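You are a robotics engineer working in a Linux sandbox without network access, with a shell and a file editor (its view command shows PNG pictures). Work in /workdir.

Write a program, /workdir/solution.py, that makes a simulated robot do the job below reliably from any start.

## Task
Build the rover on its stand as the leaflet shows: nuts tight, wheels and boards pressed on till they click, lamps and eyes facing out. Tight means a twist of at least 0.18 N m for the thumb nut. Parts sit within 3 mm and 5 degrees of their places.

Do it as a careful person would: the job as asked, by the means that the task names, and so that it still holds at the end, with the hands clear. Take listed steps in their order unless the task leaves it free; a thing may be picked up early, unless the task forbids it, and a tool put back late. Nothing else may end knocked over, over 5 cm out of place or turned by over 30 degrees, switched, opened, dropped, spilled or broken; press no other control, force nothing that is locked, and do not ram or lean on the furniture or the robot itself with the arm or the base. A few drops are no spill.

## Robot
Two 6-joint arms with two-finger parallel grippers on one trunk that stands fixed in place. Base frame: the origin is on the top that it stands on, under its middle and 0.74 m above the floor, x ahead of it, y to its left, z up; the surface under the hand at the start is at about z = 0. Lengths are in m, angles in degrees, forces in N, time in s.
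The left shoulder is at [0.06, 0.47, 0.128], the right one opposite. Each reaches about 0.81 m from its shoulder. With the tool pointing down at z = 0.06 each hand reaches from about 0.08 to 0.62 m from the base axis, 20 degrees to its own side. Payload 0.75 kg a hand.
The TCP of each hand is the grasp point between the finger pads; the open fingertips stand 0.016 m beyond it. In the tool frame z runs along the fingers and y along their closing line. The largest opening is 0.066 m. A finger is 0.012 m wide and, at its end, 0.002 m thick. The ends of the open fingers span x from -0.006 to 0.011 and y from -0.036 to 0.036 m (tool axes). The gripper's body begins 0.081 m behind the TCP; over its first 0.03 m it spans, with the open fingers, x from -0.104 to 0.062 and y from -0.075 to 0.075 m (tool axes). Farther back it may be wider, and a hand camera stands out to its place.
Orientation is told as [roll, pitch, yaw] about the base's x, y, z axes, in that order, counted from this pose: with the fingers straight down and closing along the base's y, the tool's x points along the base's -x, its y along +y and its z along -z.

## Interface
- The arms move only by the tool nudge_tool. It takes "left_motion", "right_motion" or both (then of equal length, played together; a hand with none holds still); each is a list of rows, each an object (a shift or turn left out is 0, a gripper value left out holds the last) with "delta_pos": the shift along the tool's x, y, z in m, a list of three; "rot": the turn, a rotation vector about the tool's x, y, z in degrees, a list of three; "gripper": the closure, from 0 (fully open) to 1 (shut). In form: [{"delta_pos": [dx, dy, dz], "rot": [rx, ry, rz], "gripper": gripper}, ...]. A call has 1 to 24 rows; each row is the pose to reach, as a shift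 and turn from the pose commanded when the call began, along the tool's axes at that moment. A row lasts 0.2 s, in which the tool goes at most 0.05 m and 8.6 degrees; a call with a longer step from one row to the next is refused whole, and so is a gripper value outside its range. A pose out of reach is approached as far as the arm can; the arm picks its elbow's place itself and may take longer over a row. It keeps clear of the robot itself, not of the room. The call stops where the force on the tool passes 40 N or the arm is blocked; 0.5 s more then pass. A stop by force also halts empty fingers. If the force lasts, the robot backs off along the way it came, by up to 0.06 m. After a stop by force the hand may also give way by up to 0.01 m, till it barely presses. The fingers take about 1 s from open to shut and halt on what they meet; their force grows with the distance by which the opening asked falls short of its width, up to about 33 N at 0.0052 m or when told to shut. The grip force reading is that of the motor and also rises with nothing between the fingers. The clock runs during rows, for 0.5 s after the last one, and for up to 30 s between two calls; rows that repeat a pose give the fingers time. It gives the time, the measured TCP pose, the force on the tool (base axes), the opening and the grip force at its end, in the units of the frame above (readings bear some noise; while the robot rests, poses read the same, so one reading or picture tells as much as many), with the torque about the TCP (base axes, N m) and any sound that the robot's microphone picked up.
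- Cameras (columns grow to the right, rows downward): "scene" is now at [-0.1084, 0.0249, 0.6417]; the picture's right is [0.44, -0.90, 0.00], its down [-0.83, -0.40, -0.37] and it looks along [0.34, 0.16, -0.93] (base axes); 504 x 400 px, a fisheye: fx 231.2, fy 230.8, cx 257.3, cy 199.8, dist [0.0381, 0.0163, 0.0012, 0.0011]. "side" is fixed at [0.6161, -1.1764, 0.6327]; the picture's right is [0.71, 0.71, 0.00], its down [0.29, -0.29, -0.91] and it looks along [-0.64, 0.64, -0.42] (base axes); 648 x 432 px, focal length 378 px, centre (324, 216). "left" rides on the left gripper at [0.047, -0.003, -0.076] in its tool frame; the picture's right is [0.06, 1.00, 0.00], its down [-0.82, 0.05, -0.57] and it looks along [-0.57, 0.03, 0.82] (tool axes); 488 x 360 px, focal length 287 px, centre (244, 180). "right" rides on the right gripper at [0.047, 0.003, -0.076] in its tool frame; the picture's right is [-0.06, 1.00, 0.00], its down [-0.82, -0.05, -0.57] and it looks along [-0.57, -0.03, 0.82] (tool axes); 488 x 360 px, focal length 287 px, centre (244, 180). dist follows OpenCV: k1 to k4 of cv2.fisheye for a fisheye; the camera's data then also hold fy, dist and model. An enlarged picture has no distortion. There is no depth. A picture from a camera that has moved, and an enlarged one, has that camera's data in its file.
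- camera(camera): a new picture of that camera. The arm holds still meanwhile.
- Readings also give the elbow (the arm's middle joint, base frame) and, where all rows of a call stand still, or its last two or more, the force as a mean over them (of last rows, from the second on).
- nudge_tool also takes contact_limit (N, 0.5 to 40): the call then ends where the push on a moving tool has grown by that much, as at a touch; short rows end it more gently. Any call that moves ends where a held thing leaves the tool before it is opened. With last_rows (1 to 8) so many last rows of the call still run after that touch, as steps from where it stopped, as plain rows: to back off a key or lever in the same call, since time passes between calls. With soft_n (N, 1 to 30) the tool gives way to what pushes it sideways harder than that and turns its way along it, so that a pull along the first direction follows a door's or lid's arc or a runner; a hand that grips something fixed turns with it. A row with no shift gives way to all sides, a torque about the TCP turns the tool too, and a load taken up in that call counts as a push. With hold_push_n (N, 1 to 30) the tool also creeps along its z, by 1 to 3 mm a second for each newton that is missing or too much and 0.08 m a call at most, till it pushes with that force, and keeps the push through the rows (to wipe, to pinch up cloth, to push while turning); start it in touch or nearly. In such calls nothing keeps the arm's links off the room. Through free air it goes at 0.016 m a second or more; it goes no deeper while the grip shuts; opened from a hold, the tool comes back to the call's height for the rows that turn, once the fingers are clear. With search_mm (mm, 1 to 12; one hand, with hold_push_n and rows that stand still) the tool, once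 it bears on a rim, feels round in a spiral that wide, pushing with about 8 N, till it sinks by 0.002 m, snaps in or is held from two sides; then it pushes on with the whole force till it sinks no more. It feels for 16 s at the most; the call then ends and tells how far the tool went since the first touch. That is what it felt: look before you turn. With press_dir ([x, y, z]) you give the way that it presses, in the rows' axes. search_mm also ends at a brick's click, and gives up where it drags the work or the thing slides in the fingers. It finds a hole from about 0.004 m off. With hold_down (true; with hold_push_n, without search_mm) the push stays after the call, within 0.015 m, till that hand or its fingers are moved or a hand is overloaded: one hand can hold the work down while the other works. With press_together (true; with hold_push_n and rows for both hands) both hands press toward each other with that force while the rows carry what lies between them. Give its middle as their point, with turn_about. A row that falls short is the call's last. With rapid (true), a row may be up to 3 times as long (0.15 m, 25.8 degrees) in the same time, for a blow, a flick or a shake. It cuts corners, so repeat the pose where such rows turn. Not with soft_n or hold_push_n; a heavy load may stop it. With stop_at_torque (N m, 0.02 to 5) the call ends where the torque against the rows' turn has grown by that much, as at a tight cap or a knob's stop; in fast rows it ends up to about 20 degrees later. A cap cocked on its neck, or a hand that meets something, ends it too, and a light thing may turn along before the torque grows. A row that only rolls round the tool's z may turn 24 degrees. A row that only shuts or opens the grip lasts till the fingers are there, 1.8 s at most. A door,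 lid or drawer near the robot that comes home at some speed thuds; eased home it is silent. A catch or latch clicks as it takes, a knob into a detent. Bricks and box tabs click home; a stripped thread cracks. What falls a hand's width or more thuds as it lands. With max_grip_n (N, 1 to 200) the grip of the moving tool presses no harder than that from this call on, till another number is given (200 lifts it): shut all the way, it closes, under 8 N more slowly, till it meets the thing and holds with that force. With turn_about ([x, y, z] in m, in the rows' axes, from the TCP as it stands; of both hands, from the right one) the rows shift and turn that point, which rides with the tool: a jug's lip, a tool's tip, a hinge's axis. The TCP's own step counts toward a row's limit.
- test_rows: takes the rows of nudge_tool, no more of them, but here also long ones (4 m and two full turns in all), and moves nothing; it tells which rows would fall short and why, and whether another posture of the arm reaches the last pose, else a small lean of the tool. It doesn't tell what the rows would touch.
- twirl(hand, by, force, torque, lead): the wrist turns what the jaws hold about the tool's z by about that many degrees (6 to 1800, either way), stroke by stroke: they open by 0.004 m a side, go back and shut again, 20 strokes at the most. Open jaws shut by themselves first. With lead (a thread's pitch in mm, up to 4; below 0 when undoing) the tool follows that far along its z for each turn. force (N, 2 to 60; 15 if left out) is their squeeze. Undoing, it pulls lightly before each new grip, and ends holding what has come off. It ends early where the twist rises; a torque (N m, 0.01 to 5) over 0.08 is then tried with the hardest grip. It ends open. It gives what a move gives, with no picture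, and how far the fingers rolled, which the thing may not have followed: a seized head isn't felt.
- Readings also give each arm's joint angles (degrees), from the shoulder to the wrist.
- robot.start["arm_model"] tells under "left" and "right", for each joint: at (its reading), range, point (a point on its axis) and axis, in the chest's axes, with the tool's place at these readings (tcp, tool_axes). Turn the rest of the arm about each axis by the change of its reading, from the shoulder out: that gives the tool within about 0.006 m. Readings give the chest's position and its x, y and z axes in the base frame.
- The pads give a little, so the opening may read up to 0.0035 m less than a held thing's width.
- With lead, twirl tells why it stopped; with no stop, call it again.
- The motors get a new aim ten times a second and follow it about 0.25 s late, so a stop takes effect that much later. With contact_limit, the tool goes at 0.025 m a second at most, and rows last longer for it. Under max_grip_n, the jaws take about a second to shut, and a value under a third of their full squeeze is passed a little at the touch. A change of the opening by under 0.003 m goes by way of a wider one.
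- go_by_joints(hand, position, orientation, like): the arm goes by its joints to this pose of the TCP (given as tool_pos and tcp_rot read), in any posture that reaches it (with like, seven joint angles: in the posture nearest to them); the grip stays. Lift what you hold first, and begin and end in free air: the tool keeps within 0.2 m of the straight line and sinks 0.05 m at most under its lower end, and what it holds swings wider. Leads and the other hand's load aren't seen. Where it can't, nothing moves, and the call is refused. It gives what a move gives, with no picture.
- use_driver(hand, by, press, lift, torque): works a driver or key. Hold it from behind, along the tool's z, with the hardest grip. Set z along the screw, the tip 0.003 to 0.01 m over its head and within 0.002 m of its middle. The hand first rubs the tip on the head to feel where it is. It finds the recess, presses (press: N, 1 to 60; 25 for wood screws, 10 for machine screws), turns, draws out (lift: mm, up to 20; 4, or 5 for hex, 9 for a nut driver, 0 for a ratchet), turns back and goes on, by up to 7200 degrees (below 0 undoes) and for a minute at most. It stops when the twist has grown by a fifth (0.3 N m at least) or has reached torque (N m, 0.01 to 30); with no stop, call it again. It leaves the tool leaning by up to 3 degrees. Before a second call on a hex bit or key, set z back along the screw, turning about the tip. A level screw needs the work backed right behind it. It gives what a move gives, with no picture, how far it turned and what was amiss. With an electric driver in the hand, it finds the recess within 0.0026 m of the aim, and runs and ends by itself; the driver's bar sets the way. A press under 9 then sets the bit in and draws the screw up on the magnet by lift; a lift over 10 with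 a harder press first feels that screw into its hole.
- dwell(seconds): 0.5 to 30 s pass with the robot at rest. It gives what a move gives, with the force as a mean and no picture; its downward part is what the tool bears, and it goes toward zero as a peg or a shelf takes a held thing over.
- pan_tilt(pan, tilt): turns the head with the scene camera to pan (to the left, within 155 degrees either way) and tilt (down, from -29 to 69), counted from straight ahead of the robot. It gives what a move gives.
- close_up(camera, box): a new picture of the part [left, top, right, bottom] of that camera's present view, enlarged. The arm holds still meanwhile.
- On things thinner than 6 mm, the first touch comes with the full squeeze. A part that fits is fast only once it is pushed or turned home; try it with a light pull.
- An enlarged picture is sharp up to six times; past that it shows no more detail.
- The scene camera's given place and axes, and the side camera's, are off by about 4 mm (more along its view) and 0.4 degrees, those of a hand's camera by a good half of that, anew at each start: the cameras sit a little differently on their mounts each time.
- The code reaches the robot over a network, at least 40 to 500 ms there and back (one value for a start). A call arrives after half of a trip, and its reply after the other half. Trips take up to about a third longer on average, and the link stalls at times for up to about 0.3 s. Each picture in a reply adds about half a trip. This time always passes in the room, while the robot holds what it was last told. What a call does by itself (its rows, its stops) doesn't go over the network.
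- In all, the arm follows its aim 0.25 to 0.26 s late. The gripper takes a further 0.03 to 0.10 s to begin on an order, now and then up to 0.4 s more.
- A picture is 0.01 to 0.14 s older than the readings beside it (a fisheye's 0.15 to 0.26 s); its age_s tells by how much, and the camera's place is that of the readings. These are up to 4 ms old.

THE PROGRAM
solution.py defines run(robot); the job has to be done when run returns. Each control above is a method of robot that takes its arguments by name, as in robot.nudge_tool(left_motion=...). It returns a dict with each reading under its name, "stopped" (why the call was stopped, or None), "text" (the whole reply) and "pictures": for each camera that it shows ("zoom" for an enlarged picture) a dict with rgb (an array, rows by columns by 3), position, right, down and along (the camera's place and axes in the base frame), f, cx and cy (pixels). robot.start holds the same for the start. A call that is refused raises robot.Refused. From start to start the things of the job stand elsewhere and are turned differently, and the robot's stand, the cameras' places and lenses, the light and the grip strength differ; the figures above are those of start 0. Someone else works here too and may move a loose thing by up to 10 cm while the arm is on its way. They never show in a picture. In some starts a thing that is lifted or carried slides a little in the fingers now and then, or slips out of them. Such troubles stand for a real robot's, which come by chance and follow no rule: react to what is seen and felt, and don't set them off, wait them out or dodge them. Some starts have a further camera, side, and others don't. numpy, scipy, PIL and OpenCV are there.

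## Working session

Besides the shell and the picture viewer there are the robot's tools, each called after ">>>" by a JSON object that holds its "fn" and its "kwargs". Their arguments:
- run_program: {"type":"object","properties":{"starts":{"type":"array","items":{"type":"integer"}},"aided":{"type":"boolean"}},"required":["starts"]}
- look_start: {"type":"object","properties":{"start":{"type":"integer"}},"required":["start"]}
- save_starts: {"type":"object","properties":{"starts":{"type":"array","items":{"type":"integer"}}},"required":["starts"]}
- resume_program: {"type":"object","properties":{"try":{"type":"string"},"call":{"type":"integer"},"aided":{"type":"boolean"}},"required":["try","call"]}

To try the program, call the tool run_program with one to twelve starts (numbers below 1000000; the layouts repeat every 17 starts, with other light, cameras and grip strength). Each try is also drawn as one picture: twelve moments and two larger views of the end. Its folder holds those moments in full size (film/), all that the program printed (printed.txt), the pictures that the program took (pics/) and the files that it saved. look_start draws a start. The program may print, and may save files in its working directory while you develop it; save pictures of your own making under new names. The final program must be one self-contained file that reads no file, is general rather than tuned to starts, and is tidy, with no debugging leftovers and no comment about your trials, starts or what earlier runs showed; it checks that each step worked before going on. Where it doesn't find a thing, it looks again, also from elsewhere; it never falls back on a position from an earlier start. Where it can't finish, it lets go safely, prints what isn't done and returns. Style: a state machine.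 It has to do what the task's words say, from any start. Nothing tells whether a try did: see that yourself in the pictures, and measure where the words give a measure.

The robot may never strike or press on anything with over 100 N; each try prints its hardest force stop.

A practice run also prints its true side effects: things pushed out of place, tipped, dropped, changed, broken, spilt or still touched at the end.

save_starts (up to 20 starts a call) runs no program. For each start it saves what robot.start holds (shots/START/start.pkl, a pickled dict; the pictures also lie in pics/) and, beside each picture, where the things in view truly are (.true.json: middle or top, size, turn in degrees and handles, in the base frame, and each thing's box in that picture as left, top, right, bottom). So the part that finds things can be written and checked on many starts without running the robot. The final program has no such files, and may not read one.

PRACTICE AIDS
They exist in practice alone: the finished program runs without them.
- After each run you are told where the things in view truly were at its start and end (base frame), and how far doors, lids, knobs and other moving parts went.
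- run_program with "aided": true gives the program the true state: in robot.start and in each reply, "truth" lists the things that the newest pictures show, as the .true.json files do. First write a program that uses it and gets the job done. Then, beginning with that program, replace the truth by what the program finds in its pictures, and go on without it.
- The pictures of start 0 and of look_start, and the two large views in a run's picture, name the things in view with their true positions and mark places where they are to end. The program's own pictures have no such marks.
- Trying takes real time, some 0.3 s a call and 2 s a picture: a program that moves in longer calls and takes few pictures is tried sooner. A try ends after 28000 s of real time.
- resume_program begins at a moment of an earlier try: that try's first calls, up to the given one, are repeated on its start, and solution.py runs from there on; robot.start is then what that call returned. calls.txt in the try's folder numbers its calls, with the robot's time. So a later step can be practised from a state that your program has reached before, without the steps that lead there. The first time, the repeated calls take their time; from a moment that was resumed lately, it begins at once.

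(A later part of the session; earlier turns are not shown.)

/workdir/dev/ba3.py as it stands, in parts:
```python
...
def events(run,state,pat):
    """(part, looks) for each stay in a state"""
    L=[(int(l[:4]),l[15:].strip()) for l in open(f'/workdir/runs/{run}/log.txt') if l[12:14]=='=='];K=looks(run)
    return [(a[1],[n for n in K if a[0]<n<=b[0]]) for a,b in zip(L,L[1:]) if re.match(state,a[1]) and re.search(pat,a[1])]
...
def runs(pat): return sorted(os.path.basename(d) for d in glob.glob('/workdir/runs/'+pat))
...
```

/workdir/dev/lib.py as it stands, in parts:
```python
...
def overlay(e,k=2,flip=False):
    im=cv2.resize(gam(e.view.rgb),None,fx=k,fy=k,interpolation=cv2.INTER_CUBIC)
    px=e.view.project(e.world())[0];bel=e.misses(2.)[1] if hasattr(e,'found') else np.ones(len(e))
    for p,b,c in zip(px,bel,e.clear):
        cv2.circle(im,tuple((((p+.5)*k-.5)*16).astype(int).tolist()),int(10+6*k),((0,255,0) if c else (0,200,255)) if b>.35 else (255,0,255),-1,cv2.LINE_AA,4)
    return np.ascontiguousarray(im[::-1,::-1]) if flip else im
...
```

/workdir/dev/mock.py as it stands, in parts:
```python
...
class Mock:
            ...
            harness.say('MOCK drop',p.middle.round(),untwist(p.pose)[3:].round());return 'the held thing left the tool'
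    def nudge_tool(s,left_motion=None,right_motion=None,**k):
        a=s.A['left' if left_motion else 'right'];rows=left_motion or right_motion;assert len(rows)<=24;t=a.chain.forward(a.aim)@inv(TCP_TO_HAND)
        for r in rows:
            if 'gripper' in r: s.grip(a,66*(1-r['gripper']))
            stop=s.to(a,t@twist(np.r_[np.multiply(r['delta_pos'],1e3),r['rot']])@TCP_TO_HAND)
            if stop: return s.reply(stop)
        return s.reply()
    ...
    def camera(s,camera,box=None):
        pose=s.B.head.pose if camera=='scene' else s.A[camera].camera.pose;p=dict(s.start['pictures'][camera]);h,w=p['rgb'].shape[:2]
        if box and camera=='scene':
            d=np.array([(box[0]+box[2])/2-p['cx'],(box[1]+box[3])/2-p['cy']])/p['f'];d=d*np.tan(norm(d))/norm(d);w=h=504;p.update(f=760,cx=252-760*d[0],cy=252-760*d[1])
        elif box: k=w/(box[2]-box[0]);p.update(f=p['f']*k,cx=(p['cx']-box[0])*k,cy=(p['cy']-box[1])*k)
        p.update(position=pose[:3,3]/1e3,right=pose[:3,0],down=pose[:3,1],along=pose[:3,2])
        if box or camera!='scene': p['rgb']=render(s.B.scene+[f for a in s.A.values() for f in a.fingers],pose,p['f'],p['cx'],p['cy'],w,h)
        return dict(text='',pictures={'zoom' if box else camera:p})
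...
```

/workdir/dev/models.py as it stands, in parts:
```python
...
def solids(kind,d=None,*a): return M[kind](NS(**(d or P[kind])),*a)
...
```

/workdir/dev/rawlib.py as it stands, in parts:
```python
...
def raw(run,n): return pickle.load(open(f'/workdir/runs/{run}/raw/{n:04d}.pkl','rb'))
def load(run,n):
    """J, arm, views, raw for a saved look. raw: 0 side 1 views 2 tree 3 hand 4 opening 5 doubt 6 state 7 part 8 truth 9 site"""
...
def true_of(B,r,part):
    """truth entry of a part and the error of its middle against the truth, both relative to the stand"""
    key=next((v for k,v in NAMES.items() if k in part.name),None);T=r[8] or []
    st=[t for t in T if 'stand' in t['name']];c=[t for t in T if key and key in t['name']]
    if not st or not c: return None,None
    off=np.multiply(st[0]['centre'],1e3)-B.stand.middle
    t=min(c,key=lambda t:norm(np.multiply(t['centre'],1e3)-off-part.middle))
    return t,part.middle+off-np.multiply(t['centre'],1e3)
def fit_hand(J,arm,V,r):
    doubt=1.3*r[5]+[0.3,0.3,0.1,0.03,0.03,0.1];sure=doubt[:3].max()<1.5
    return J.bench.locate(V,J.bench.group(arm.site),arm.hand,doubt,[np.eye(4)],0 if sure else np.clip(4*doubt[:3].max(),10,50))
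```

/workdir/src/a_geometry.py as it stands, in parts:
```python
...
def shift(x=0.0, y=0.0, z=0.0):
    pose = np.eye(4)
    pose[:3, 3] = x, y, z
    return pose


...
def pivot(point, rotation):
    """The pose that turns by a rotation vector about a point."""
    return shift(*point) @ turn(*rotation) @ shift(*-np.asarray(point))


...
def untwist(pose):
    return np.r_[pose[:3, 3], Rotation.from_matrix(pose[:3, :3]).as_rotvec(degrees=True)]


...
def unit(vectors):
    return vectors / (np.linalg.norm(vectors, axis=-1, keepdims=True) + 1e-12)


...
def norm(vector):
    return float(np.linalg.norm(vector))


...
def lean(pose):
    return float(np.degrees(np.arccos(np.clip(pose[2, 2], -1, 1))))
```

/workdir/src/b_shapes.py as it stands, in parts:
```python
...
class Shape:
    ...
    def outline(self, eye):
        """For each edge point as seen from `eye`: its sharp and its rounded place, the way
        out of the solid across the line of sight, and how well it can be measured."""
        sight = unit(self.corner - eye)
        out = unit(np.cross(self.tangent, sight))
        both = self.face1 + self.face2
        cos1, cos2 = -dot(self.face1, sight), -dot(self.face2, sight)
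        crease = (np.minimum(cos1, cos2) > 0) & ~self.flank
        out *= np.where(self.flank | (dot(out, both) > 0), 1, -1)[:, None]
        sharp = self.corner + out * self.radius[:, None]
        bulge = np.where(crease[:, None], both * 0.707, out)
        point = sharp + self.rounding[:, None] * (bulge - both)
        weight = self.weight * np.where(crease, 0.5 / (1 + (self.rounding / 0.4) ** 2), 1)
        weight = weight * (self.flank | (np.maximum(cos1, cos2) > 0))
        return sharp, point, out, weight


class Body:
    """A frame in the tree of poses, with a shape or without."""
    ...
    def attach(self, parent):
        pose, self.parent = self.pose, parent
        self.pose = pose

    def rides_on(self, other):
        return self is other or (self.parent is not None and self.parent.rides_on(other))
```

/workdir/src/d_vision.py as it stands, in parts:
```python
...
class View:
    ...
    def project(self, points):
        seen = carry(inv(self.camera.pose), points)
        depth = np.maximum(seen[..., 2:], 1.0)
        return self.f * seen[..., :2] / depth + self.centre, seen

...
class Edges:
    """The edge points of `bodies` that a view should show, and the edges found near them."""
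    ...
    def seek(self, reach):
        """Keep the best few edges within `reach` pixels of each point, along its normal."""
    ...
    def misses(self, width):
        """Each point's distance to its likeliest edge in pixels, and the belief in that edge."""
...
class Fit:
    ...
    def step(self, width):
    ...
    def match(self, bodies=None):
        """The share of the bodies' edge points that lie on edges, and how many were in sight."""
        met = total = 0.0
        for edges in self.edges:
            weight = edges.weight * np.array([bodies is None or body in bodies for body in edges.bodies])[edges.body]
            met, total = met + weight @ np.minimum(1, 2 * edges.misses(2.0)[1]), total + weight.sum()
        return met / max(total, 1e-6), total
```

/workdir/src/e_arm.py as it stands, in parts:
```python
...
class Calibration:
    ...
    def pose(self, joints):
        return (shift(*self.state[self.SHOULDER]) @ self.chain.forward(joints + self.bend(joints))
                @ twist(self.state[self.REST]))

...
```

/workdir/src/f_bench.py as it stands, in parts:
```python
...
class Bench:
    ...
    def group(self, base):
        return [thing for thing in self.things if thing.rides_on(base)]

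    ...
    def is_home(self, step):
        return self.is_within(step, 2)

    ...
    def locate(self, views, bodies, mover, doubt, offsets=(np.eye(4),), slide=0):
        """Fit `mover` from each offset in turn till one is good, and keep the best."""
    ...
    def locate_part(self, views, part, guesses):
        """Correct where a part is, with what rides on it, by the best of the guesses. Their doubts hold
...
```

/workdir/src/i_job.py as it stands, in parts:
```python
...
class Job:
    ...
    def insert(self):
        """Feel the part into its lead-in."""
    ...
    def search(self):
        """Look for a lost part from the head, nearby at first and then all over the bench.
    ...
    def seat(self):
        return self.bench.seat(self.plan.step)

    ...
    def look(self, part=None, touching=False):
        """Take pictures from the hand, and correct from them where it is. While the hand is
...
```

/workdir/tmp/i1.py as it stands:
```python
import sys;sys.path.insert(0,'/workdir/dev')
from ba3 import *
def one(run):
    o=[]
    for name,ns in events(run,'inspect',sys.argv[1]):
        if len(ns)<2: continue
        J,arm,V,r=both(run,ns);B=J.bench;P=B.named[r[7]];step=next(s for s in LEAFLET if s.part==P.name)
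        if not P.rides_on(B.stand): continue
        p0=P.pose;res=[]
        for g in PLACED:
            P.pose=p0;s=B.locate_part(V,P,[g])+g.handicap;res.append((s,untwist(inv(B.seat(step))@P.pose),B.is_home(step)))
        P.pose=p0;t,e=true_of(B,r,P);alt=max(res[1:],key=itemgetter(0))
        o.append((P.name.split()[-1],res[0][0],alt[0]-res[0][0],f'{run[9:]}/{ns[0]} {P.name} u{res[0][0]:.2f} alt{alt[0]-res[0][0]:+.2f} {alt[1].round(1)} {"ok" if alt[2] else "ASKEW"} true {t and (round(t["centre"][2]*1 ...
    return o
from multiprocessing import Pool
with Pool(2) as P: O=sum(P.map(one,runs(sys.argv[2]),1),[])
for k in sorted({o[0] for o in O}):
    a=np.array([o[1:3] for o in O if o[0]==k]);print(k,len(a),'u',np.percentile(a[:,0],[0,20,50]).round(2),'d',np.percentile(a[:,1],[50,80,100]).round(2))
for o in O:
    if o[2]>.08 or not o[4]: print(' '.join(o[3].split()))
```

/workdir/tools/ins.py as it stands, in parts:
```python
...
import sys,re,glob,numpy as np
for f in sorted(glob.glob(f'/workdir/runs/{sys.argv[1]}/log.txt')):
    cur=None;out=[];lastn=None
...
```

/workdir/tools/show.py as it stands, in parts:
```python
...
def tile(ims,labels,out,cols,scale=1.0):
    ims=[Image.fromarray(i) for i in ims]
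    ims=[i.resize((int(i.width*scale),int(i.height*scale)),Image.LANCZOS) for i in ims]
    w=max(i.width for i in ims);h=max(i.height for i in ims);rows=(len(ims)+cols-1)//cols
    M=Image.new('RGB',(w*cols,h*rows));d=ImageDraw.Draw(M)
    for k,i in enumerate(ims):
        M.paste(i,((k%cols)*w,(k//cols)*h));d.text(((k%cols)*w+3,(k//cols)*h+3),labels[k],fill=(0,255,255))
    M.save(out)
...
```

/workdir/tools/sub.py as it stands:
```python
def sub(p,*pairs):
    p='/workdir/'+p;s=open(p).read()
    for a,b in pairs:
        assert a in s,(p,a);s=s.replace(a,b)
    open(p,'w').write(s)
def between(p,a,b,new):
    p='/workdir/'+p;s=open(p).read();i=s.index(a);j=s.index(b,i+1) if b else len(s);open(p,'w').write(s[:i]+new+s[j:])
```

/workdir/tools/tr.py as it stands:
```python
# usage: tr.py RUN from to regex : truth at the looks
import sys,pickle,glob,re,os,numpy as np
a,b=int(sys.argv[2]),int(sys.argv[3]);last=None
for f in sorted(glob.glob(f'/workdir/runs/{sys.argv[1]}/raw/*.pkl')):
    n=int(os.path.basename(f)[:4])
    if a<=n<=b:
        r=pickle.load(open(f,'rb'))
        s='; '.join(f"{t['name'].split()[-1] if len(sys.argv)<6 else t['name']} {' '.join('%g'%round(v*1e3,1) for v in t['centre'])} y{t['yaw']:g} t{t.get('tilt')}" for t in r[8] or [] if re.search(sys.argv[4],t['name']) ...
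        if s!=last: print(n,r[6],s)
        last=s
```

View /workdir/tmp/a.png

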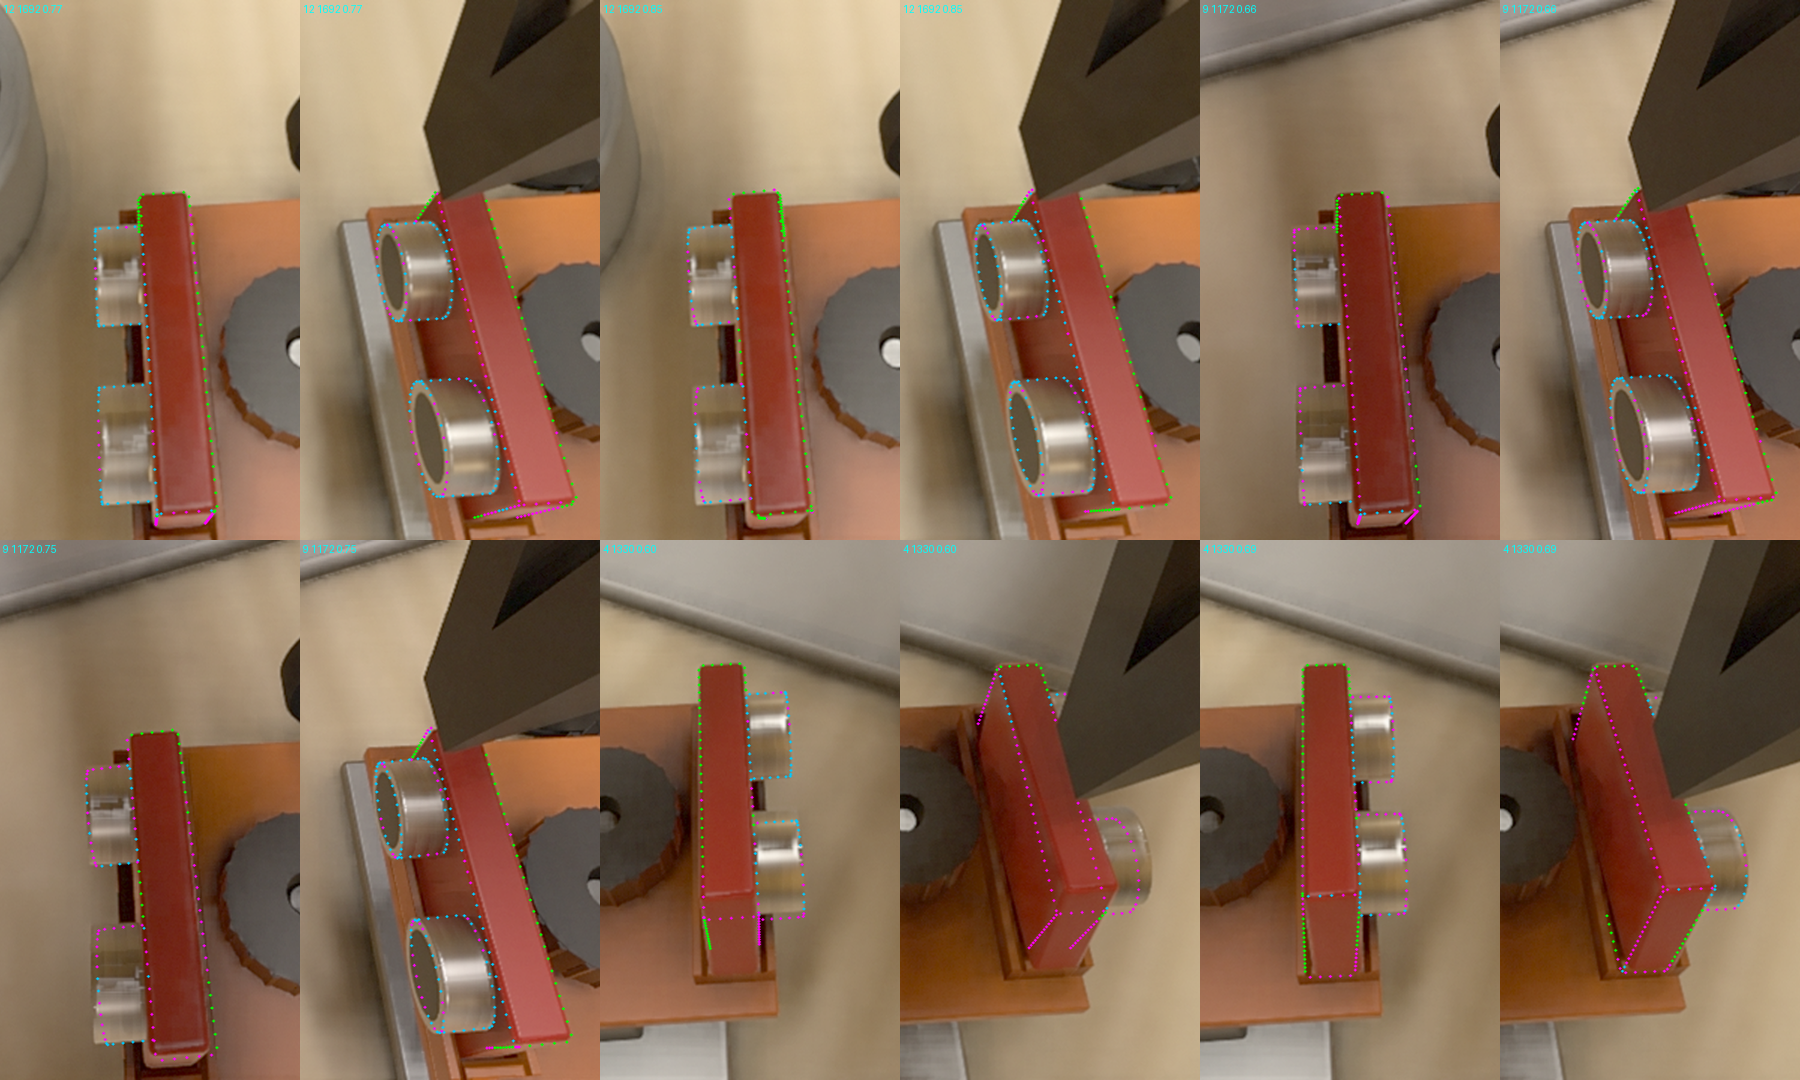

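```bash
cd /workdir && python3 - <<'E'
import sys;sys.path.insert(0,'tools')
from sub import *
sub('src/b_shapes.py',
("""        out = unit(np.cross(self.tangent, sight))
        both = self.face1 + self.face2
""","""        across = np.cross(self.tangent, sight)
        out, both = unit(across), self.face1 + self.face2
"""),
("weight = weight * (self.flank | (np.maximum(cos1, cos2) > 0))","weight = weight * np.linalg.norm(across, axis=1) * (self.flank | (np.maximum(cos1, cos2) > 0))"))
E
time python3 tmp/i1.py '' '023_*'
```

```text
bar 26 u [0.17 0.87 0.92] d [0.01 0.02 0.76]
battery 10 u [0.79 0.8  0.88] d [0.   0.01 0.09]
board 35 u [0.74 0.79 0.83] d [0.03 0.05 0.09]
chassis 10 u [0.84 0.85 0.88] d [0.   0.   0.01]
computer 19 u [0.75 0.77 0.85] d [0.02 0.04 0.05]
deck 10 u [0.79 0.83 0.86] d [0.   0.01 0.03]
finder 11 u [0.65 0.71 0.78] d [0.03 0.04 0.08]
motor 20 u [0.78 0.8  0.83] d [0.01 0.04 0.08]
nut 19 u [0.7  0.76 0.79] d [0.01 0.02 0.12]
spacer 20 u [0.83 0.91 0.94] d [0.02 0.03 0.08]
wheel 28 u [0.83 0.9  0.92] d [0.   0.01 0.12]
1/226 right wheel u0.83 alt+0.12 [ 0.1 0.2 -0.5 1.2 -0. 0.1] ok true (45, 90)
1/416 battery u0.79 alt-0.01 [-0. 0.2 0.7 7.4 -0.1 -0.2] ASKEW true (49, 0)
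10/1336 right light bar u0.17 alt+0.76 [-3.3 -0.8 4.1 1.2 31.4 -3.3] ASKEW true (84, 32)
10/1382 right light bar u0.79 alt-0.03 [-70.6 -38.5 -72.4 -3.8 4.7 70.3] ASKEW true (9, 0)
10/1420 right light bar u0.93 alt+0.01 [-1.4 0.1 -0.3 -0.6 4.5 -0.3] ASKEW true (80, 0)
11/102 right motor u0.79 alt+0.06 [-0.1 0.7 0.1 3.7 1.6 -0.4] ASKEW true (45, 90)
11/1292 range finder u0.85 alt+0.04 [ 1.9 0.5 0. -0.2 -4.2 0.2] ASKEW true (85, 0)
12/392 battery u0.80 alt+0.09 [-0.2 3.5 0.4 2.2 -0.4 0.1] ASKEW true (49, 0)
12/1010 purple board u0.78 alt+0.08 [-0.3 0.3 1.5 -0.6 -0.1 -0.5] ok true None
12/1099 purple board u0.79 alt+0.08 [-0.3 0.3 1.4 -0.5 -0.3 -0.4] ok true None
12/1346 blue board u0.77 alt+0.08 [-0.3 -0. 1.5 -1.1 -0.7 -0.9] ok true None
12/1405 left light bar u0.83 alt+0.02 [-5.6 -0. 1.8 -0.9 19.6 0.6] ASKEW true (80, 0)
16/762 front nut u0.70 alt+0.12 [-0.8 -0.1 1.8 -0.1 1. 0.5] ok true (79, 0)
4/1266 right light bar u0.71 alt+0.10 [-7.3 -0.6 2.5 4.9 1.7 -0.4] ASKEW true (80, 0)
4/1330 range finder u0.65 alt+0.05 [ 1.3 4.2 3.6 9.7 -3.4 -0.1] ASKEW true (89, 10)
5/310 front spacer u0.83 alt+0.08 [ 0.1 -0.3 -1.1 0.2 0.2 3.1] ok true (51, 0)
9/936 blue board u0.76 alt+0.09 [-0.5 -0.1 1.4 -1.8 -0.2 -0.5] ok true None
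9/1172 range finder u0.71 alt+0.08 [ 1.3 0.6 0.5 -0. -3.3 0.4] ok true (85, 0)
real	1m21.243s
user	2m34.825s
sys	0m1.342s
```

```bash
cd /workdir && cat > tools/b.py <<'E'
# brief log: only the chosen part fit of each look. b.py RUN a b
import sys,re
a,b=int(sys.argv[2]),int(sys.argv[3]);H=[0,.05,.05,.05,.12,.12,.12,.12,.3];fits=[]
def z(s): return re.sub(r'\s+',' ',re.sub(r'(?<![\d.])(-?)0\.(\d)',r'\1.\2',s.replace('-0. ','0 ').replace('-0.]','0]').replace('. ',' ').replace('.]',']'))).replace('[ ','[').replace(' ]',']')
def flush():
    if fits: i=max(range(len(fits)),key=lambda i:fits[i][0]-H[min(i,8)]);print(z(fits[i][1]),f'g{i}' if i else '');fits.clear()
for l in open(f'/workdir/runs/{sys.argv[1]}/log.txt'):
    m=re.match(r' *(\d+) +\d+ (.*)',l)
    if not m or not a<=int(m[1])<=b: continue
    n,x=m.groups();f=re.match(r'fit#\d+ (pads|middle) (\[.*?\]) m (\S+)/(\d+)(.*)',x)
    if f: fits.append((float(f[3]),f'{n} m{f[3]}/{f[4]}'+(f[5].replace(' | seat ',' s').replace('hold ','h') if f[5].strip() else ' d'+f[2])));continue
    flush()
    if x.startswith('fit#'):
        f=re.match(r'fit#\d+ (.*?) (\[.*?\]) m (\S+)/(\d+)',x)
        if float(f[3])>.6 and max(abs(float(v)) for v in f[2][1:-1].split())<1.5: continue
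        x=f'{f[1]} {f[2]} m{f[3]}/{f[4]}'
    x=re.sub(r'move . to \[ *\S+ +\S+ +(\S+)\] miss \[ *(\S+ +\S+ +\S+).*?\]',r'mv z\1 [\2]',x);x=re.sub(r' went.*(?= F)| went.*','',x).replace('nudge_tool ','')
    if len(sys.argv)<5 or not re.search(sys.argv[4],x): print(n,z(x)[:150])
flush()
E
grep "== approach range" runs/023_start4/log.txt; python3 tools/b.py 023_start4 1280 1330;  python3 tools/tr.py 023_start4 1280 1330 finder
```

```text
1277   1470 == approach range finder r yaw -85>-60 tilt 0 w 15 lower
1338   1550 == approach range finder r yaw 30>30 tilt 0 w 43.8 lower
1280 m.90/154 d[0 .2 0 0 0 0] 
1280 == take range finder 
1281 mv z36 [0 -.1 .2] F [0 -1 5]
1282 m.93/70 d[0 .1 0 0 0 -.3] 
1283 mv z19 [-.9 1 .9] F [-1 1 4]
1284 mv z19 [-.6 .6 .5] F [1 5 1]
1285 grip 0 -> 13.8 31.9
1287 m.88/171 h[.4 0 0 0 -.2 -.8] 
1288 mv z35 [1 -.2 -.5] F [1 0 -7]
1288 == bring range finder 
1289 mv z136 [-.6 .8 -.7] F [0 1 4]
1291 mv z116 [.4 -.2 -1.6] F [0 2 4]
1293 m.66/194 s[0 -.3 26 0 -.1 .8] h[.5 0 -1.8 0 -.3 -.1] g1
1293 == insert range finder 
1294 mv z100 [0 -.8 -.6] F [1 1 4]
1296 m.68/191 s[-.7 -.3 11.1 0 .2 .7] h[.6 -.2 -2.1 -.1 -.6 .4] 
1297 mv z97 [1 .2 .4] F [0 2 4]
1298 mv z97 [1 .2 -.8] F [0 -8 -1]
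1299 mv z97 [.5 .4 -.3] F [0 -4 -3]
1300 mv z90 [-.9 -.5 .8] F [0 4 7]
1303 m.66/186 s[-.4 1.1 2.8 .2 .1 .2] h[.6 -.2 -2.1 -.1 -.6 .4] 
1303 == lower range finder 
1304 mv z86 [-2 0 4.6] F [0 0 11]
1307 m.70/177 s[0 1.7 2.7 .5 0 .2] h[.6 -.2 -2.1 -.1 -.6 .4] 
1308 mv z93 [-1.1 -.4 1.1] F [0 0 -4]
1309 mv z93 [0 .8 .3] F [1 11 -1]
1310 mv z93 [.5 .2 .4] F [-1 -6 -3]
1311 wiggle .8 F [-1 -1 -1]
1312 mv z86 [-2.1 .3 4.7] F [0 2 14]
1315 m.68/178 s[.2 1.7 2.8 .6 -.2 -.3] h[.6 -.2 -2.1 -.1 -.6 .3] 
1316 mv z93 [-.6 -.4 0] F [0 -5 -2]
1317 mv z93 [-.3 -.5 .6] F [0 -7 -2]
1318 mv z93 [-1.1 .1 .6] F [1 4 3]
1319 wiggle 1.5 F [0 2 -1]
1320 mv z86 [-1.4 -.2 4.5] F [0 4 15]
1323 m.66/186 s[-.1 1.2 2.6 .7 -.1 0] h[.6 -.2 -2.1 -.1 -.6 .3] 
1323 == release range finder 
1325 grip 22.0 -> 21.8 .1
1326 mv z116 [1.3 .3 -1.3] F [0 2 -5]
1326 == inspect range finder 
1328 mv z128 [.3 -.8 -.3] F [-1 -8 -2]
1280 approach finder 69 -328 18 y-85 t0
1290 bring finder 88 -73 135 y-59 t3
1293 bring finder 88 -75 114 y-59 t3
1296 insert finder 87 -75 99 y-59 t3
1303 insert finder 86 -74 91 y-60 t4
1307 lower finder 87 -73 91 y-60 t4
1330 inspect finder 87 -74 89 y-60 t10
```

```bash
cd /workdir && cat > tools/hov.py <<'E'
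# at the hover look of each insertion: truth tilt and error of the estimate. hov.py RUNGLOB
import sys;sys.path.insert(0,'/workdir/dev')
from ba3 import *
E=[]
for run in runs(sys.argv[1]):
    for name,ns in events(run,'insert',''):
        if len(ns)<2: continue
        r2=raw(run,ns[1]);J,arm,V,r=load(run,ns[0]);B=J.bench;P=B.named[r[7]]
        if arm.site is not B.stand: continue
        fit_hand(J,arm,V,r);arm.pads.local=r2[2]['pads'][1];t,e=true_of(B,r,P)
        if t is None: continue
        tl=t['tilt']%90;tl=min(tl,90-tl)*('wheel' not in P.name);e=e@arm.hand.pose[:3,:3]
        E.append((P.name.split()[-1],e,f'{run[9:]}/{ns[0]} {P.name} tilt {tl} est {lean(P.pose):.0f} pads {(untwist(arm.pads.local)-[0,0,3,0,0,0])[[0,2,4]].round(1)}',tl,norm(arm.pads.local[:3,3]-[0,0,3])))
med={k:np.median([e[1] for e in E if e[0]==k],0) for k in {e[0] for e in E}}
print({k:round(v[2],1) for k,v in med.items()},len(E))
for k,e,s,tl,p in E:
    d=e[2]-med[k][2]
    if tl>=2 or abs(d)>1.6 or p>1.5: print(' '.join(s.split()),'ez %.1f'%d)
E
python3 tools/hov.py '023_*'
```

```text
{'spacer': np.float64(0.8), 'battery': np.float64(-0.2), 'nut': np.float64(0.3), 'computer': np.float64(0.2), 'wheel': np.float64(0.8), 'chassis': np.float64(0.5), 'finder': np.float64(-1.5), 'motor': np.float64(0.7), 'bar': np.float64(-0.3), 'deck': np.float64(0.5)} 157
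10/1224 right light bar tilt 22 est 1 pads [-0.1 0. 0.1] ez -1.9
10/1306 right light bar tilt 16 est 22 pads [-3. 6.3 0.6] ez -6.3
10/1362 right light bar tilt 1 est 1 pads [-0.9 -1.8 2.2] ez -0.4
11/1320 range finder tilt 4 est 0 pads [ 0.1 -0. 0.1] ez 0.7
12/1371 left light bar tilt 1 est 0 pads [0. 0. 0.1] ez 1.7
12/1433 left light bar tilt 13 est 1 pads [-1.8 -0.1 0.6] ez -2.1
12/1633 right light bar tilt 2 est 0 pads [ 0.2 -0.3 2.1] ez 0.4
16/39 chassis tilt 1 est 0 pads [-0.1 -1. 2.5] ez -3.5
4/1171 right light bar tilt 0 est 0 pads [-1.1 2.5 -0.5] ez 0.1
4/1213 right light bar tilt 17 est 0 pads [ 0.5 0. -0.1] ez -0.0
4/1296 range finder tilt 3 est 0 pads [ 0.2 -2. -0.4] ez -1.8
4/1356 range finder tilt 2 est 0 pads [-0.7 0.7 0.8] ez 0.5
5/981 left light bar tilt 21 est 1 pads [-2.3 10.8 0.1] ez 7.6
7/1010 left light bar tilt 15 est 16 pads [-2. 2.8 14.9] ez 0.4
8/1647 range finder tilt 3 est 0 pads [ 0.4 -0. 0.1] ez 0.4
```

```bash
cd /workdir && cat > tmp/f3.py <<'E'
import sys;sys.path.insert(0,'/workdir/dev')
from ba3 import *
ims=[];names=[]
for run,n,g in (('023_start4',1330,1),('023_start9',1172,0)):
    J,arm,V,r=both(run,[n,n+3]);B=J.bench;P=B.named[r[7]];s=B.locate_part(V,P,[PLACED[g]])
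    for i,v in enumerate(V):
        k=2 if i%2 else 4
        e=Edges(v,[P],B.scene,5);e.seek(3);m=e.weight@np.minimum(1,2*e.misses(2.)[1])
        names.append(f'{run[9:]} {n} {m:.0f}/{e.weight.sum():.0f}');e=Edges(v,B.group(B.stand),B.scene,5);e.seek(3)
        im=overlay(e,k,False);c=(v.project(P.middle)[0]*k).astype(int);x=np.clip(c[0]-230,0,im.shape[1]-460);y=np.clip(c[1]-300,0,im.shape[0]-600)
        ims.append(np.ascontiguousarray(im[y:y+600,x:x+460][::-1,::-1]))
tile(ims,names,'tmp/a.png',4,1)
E
python3 tmp/f3.py
```

```text
(no output)
```

View /workdir/tmp/a.png

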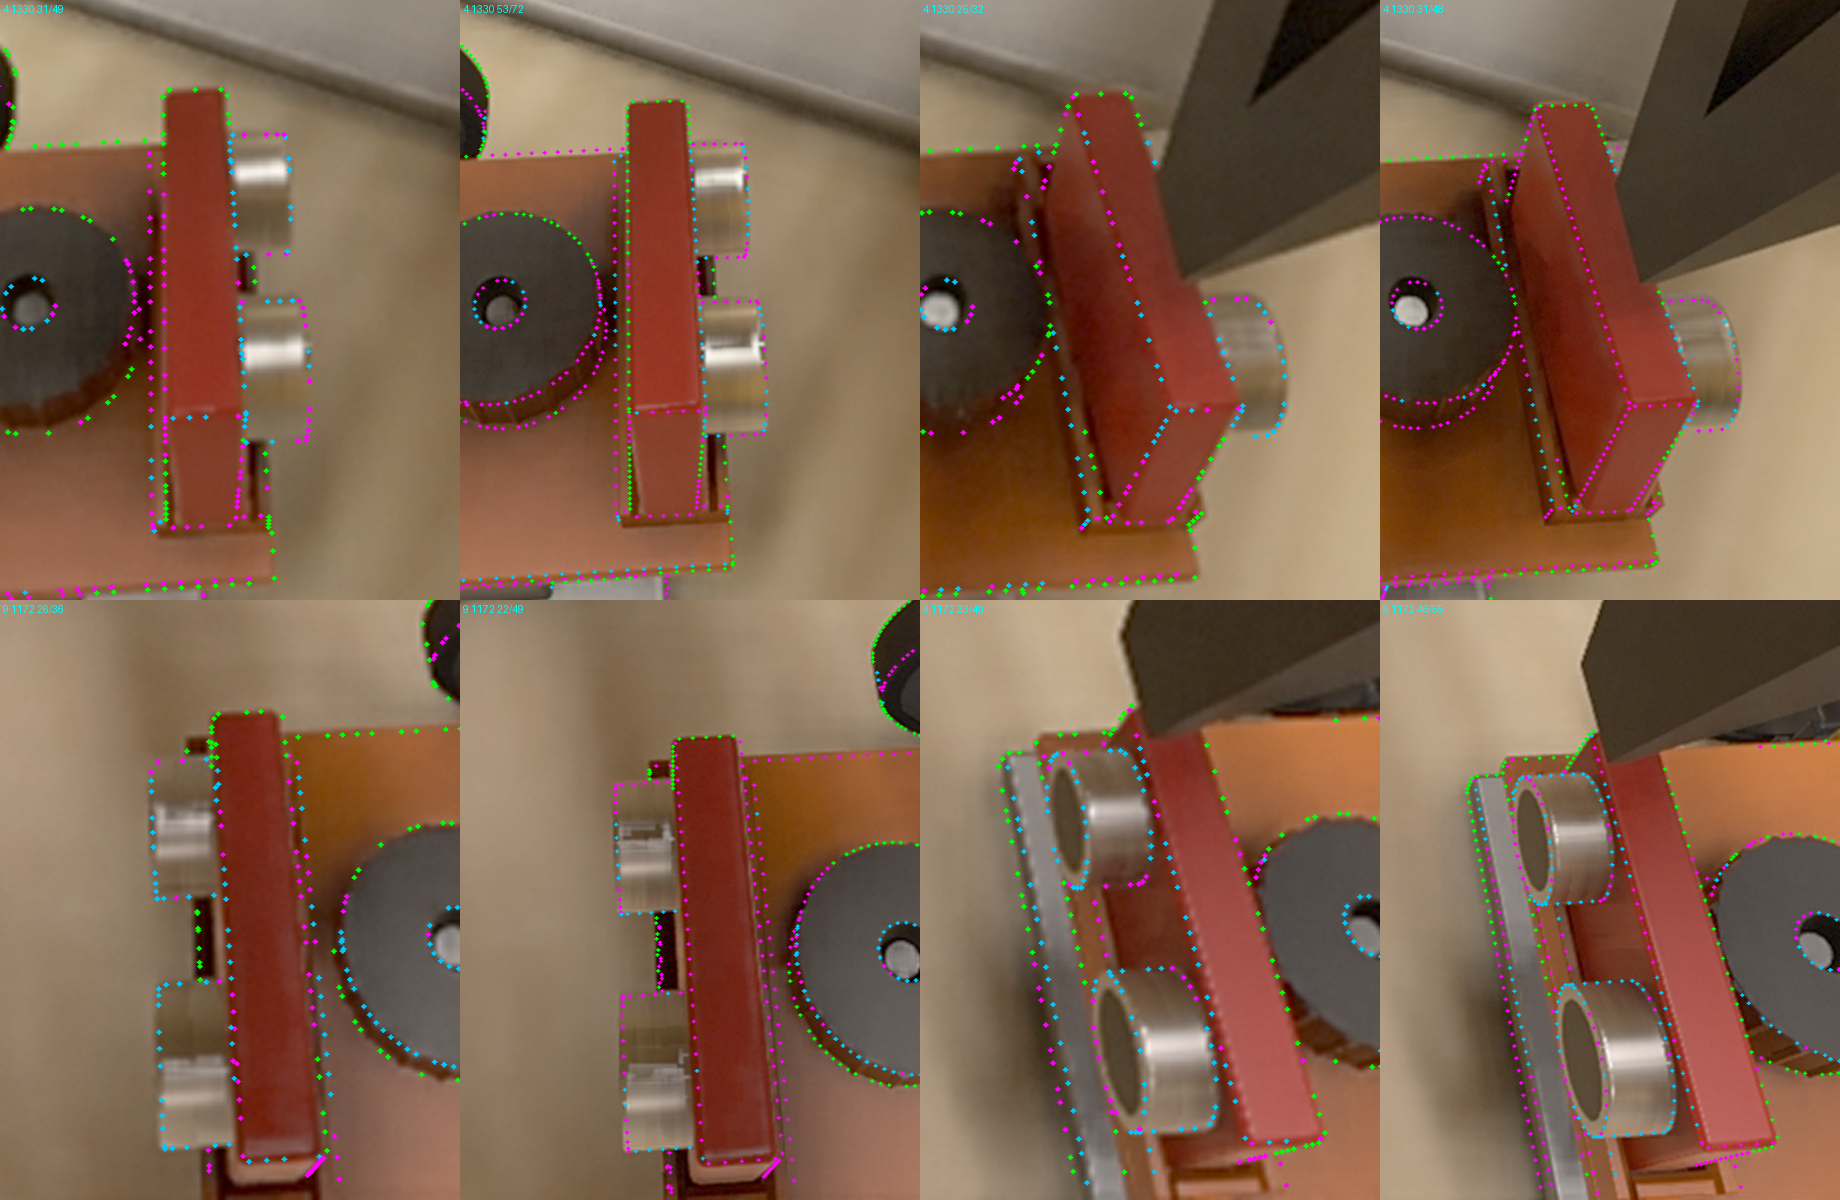

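```bash
cd /workdir && cat > tmp/i2.py <<'E'
import sys;sys.path.insert(0,'/workdir/dev')
from ba3 import *
def metrics(V,P,B):
    f=Fit(V,[P],B.scene,{P:np.zeros(6)},(3,));o=[]
    for k,w in KW: o.append(sum(e.weight@np.minimum(1,k*e.misses(w)[1]) for e in f.edges)/sum(e.weight.sum() for e in f.edges))
    for k,w in KW2:
        m=0
        for e in f.edges:
            ww=np.maximum(w,.2*e.scale)[:,None];m+=e.weight@(np.minimum(1,k*e.strength)/(1+(e.found/ww)**4)).max(1)
        o.append(m/sum(e.weight.sum() for e in f.edges))
    return np.array(o)
KW=[(2,2.),(4,1.5)];KW2=[(4,1.5),(8,1.5),(16,1.5),(8,2.),(16,2.)]
def one(run):
    o=[]
    for name,ns in events(run,'inspect','bar|finder|motor|battery'):
        if len(ns)<2: continue
        J,arm,V,r=both(run,ns);B=J.bench;P=B.named[r[7]];step=next(s for s in LEAFLET if s.part==P.name)
        if not P.rides_on(B.stand) or P.pose[2,3]<20: continue
        p0=P.pose;t,e=true_of(B,r,P);bad=t and 4<t['tilt']<80
        B.locate_part(V,P,UNMOVED);u=metrics(V,P,B);alts=[];wr=[]
        for g in PLACED[1:]:
            P.pose=p0;B.locate_part(V,P,[g])
            if not B.is_home(step): alts.append(metrics(V,P,B)-u)
        lo,hi=P.shape.solids[0].lo,P.shape.solids[0].hi;a=int(hi[1]-lo[1]>hi[0]-lo[0]);L=P.shape.hi[a];ang=np.degrees(step.entry/2/L) if step.entry<10 else 8
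        for W in [shift(z=4)]+[pivot(np.eye(3)[a]*s*L,np.eye(3)[1-a]*s*ang*(1-2*a)) for s in(1,-1)]:
            P.pose=p0@W;B.locate_part(V,P,UNMOVED);wr.append(u-metrics(V,P,B))
        o.append((P.name.split()[-1],bad,u,alts,wr))
    return o
from multiprocessing import Pool
with Pool(2) as P: O=sum(P.map(one,runs('023_*'),1),[])
for k in sorted({o[0] for o in O}):
    G=[o for o in O if o[0]==k and not o[1]];A=sum((o[3] for o in G),[]);W=np.array(sum((o[4] for o in G),[]))
    print(k,'u',np.min([o[2] for o in G],0),'\n  false',np.max(A,0) if A else None,'\n  min  ',W.min(0),'\n  p20  ',np.percentile(W,20,axis=0))
for o in O:
    if o[1]: print('true bad',o[0],np.max(o[3],0))
E
time python3 tmp/i2.py
```

```text
bar u [0.71 0.73 0.7  0.71 0.73 0.76 0.78] 
  false [0.08 0.08 0.07 0.06 0.05 0.06 0.05] 
  min   [-0.02 -0.03  0.02  0.03  0.04  0.01  0.01] 
  p20   [0.11 0.1  0.12 0.12 0.12 0.1  0.1 ]
battery u [0.79 0.81 0.75 0.77 0.77 0.84 0.84] 
  false [0.09 0.07 0.11 0.11 0.11 0.07 0.07] 
  min   [0.15 0.16 0.15 0.14 0.13 0.14 0.12] 
  p20   [0.23 0.23 0.24 0.23 0.22 0.22 0.21]
finder u [0.71 0.73 0.68 0.69 0.69 0.77 0.78] 
  false [0.04 0.03 0.03 0.03 0.03 0.03 0.03] 
  min   [0.17 0.17 0.17 0.15 0.14 0.15 0.14] 
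  p20   [0.19 0.19 0.2  0.2  0.19 0.19 0.18]
motor u [0.78 0.8  0.69 0.69 0.7  0.79 0.8 ] 
  false [0.06 0.06 0.08 0.08 0.08 0.05 0.05] 
  min   [0.06 0.06 0.05 0.05 0.04 0.06 0.06] 
  p20   [0.1  0.1  0.09 0.08 0.08 0.09 0.08]
true bad bar [0.77 0.76 0.71 0.67 0.63 0.67 0.62]
true bad finder [0.05 0.06 0.03 0.03 0.03 0.05 0.05]
real	0m48.393s
user	1m27.975s
sys	0m0.599s
```

```bash
cd /workdir && python3 - <<'E'
import sys;sys.path.insert(0,'tools')
from sub import *
sub('dev/rawlib.py',("J.bench.locate(V,J.bench.group(arm.site),","J.bench.locate(V,[b for b in J.bench.group(arm.site) if not(r[6]=='inspect' and b.name==r[7] and os.environ.get('EX'))],"))
E
EX=1 python3 tmp/i1.py 'bar|finder|motor|battery|nut|board' '023_*'
```

```text
bar 26 u [0.16 0.87 0.9 ] d [0.   0.02 0.77]
battery 10 u [0.79 0.79 0.88] d [-0.    0.02  0.09]
board 35 u [0.73 0.77 0.81] d [0.05 0.09 0.12]
finder 11 u [0.66 0.71 0.74] d [0.04 0.07 0.09]
motor 20 u [0.7  0.74 0.8 ] d [0.03 0.04 0.08]
nut 19 u [0.75 0.77 0.8 ] d [0.01 0.02 0.02]
1/416 battery u0.79 alt-0.01 [-0.2 0.2 0.7 7.3 -0.1 -0.2] ASKEW true (49, 0)
10/1336 right light bar u0.16 alt+0.77 [-3.3 -0.8 4.1 1.3 31.4 -3.3] ASKEW true (84, 32)
10/1382 right light bar u0.78 alt+0.03 [-70.5 -38.6 -72.2 -3.9 5. 70.2] ASKEW true (9, 0)
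10/1420 right light bar u0.93 alt+0.01 [-1.4 0.1 -0.3 -0.7 4.4 -0.3] ASKEW true (80, 0)
11/102 right motor u0.79 alt+0.06 [-0.2 0.6 0.4 3.8 1.7 -0.2] ASKEW true (45, 90)
11/1292 range finder u0.79 alt+0.09 [ 1.9 0.3 0.5 -0.5 -4.3 0.1] ASKEW true (85, 0)
12/169 left motor u0.70 alt+0.08 [-0.9 0.1 1. -2.6 0.2 0. ] ok true (45, 90)
12/392 battery u0.79 alt+0.09 [-0.3 3.5 0.2 2. -0.3 0.1] ASKEW true (49, 0)
12/1010 purple board u0.77 alt+0.10 [-0. 0.3 1.6 -0.7 0.2 -0.5] ok true None
12/1099 purple board u0.76 alt+0.11 [-0.3 0.5 1.9 -0.2 -0.4 -0.3] ok true None
12/1250 purple board u0.79 alt+0.08 [-0.2 0.4 1.5 -0.4 -0.2 -0.4] ok true None
12/1346 blue board u0.74 alt+0.12 [-0.5 -0. 1.8 -1.1 -0.6 -0.9] ok true None
12/1405 left light bar u0.84 alt+0.01 [-5.6 0. 2. -0.6 19.9 0.5] ASKEW true (80, 0)
4/957 purple board u0.80 alt+0.09 [-0.2 0.4 1.6 0.2 -0. -0.3] ok true None
4/991 blue board u0.79 alt+0.09 [-0.5 0.1 1.6 0.3 -0.4 0.1] ok true None
4/1266 right light bar u0.71 alt+0.10 [-7.3 -0.6 2.5 4.8 1.7 -0.4] ASKEW true (80, 0)
4/1330 range finder u0.66 alt+0.06 [ 1.1 4.4 3.8 10.3 -2.8 -0.4] ASKEW true (89, 10)
7/1239 range finder u0.74 alt+0.03 [ 1.6 -0.7 0.1 -2.1 -3.7 -0.2] ASKEW true (85, 0)
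8/1371 blue board u0.80 alt+0.09 [-0.5 0.1 1.5 -0.7 -0.1 -0.2] ok true None
9/876 purple board u0.78 alt+0.09 [-0.3 0.5 1.6 -0.6 0.4 -0.1] ok true None
9/936 blue board u0.74 alt+0.11 [-0.7 -0.1 1.6 -1.7 -0.5 -0.4] ok true None
9/1172 range finder u0.71 alt+0.08 [ 1.1 0.7 0.6 -0. -3.3 0.3] ok true (85, 0)
```

```bash
cd /workdir && cat > tmp/s1.py <<'E'
import sys;sys.path.insert(0,'/workdir/dev')
from ba3 import *
def one(run):
    o=[]
    for name,ns in events(run,'inspect|review','board|bar|finder|review|deck|nut|battery'):
        if len(ns)<2: continue
        J,arm,V,r=both(run,ns);B=J.bench;site=arm.site;G=B.group(site);free={}
        if site is not B.stand: continue
        for v in V:
            h=next((h for h in free if norm((h.pose-v.camera.pose)[:3,3])<1),None) or Body('h',None,v.camera.pose)
            free[h]=[1,1,1.5,.3,.3,.3];v.camera.attach(h)
        for b in G:
            if b is not site: b.attach(site);free[b]=[.7,.7,1.5,.2,.2,.7]
        f=Fit(V,G,B.scene,free,(6,4,3))
        for s in LEAFLET:
            P=B.named[s.part]
            if P in G and f.match([P])[1]>60 and f.match([B.named[s.base]])[1]>60: o.append((s.part,untwist(inv(B.seat(s))@P.pose),P.pose[2,3]))
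    return o
from multiprocessing import Pool
with Pool(2) as P: O=sum(P.map(one,runs('023_*'),1),[])
for s in LEAFLET:
    a=np.array([np.r_[o[1][:3],o[2]] for o in O if o[0]==s.part])
    if len(a): print(s.part,len(a),np.median(a,0),(np.diff(np.percentile(a,[25,75],axis=0),axis=0)[0]).round(1))
E
time python3 tmp/s1.py
```

```text
chassis 70 [-0.01 -0.03 -0.12 30.88] [0.1 0.1 0.2 0.2]
right motor 22 [ 0.14 -0.35  0.1  33.97] [0.1 0.2 0.2 0.1]
left motor 61 [ 0.04  0.36  0.06 33.94] [0.2 0.2 0.2 0.2]
right wheel 20 [-0.04 -0.02 -0.11 45.05] [0.2 0.2 0.2 0.2]
left wheel 59 [ 0.02  0.09  0.04 45.15] [0.1 0.2 0.3 0.2]
rear spacer 10 [-0.03 -0.44  0.15 34.11] [0.1 0.4 0.3 0.3]
front spacer 10 [-0.06 -0.16  0.15 33.98] [0.3 0.3 0.2 0.3]
battery 10 [ 0.06 -0.33  0.14 34.  ] [0.3 0.2 0.1 0.1]
deck 68 [ 0.13 -0.05  0.24 68.1 ] [0.5 0.4 0.3 0.2]
rear nut 33 [ 0.1  -0.01  0.23 71.15] [0.1 0.2 0.2 0.2]
front nut 30 [ 0.09 -0.11  0.3  71.09] [0.1 0.3 0.5 0.4]
computer 45 [ 0.16  0.05 -0.09 71.  ] [0.3 0.3 0.3 0.1]
green board 45 [-0.1  -0.05  0.09 82.09] [0.5 0.1 0.2 0.2]
purple board 64 [ 0.07 -0.01  0.22 92.13] [0.1 0.1 0.2 0.3]
blue board 53 [-0.04 -0.01  0.18 91.99] [0.1 0.1 0.1 0.2]
left light bar 25 [ 0.05  0.    0.2  71.08] [0.3 0.3 0.4 0.3]
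right light bar 15 [ 0.12 -0.21 -0.02 71.  ] [0.4 0.1 0.5 0.4]
range finder 11 [ 0.08 -0.22  0.18 70.91] [0.1 0.2 0.4 0.3]
real	1m4.060s
user	2m2.513s
sys	0m0.523s
```

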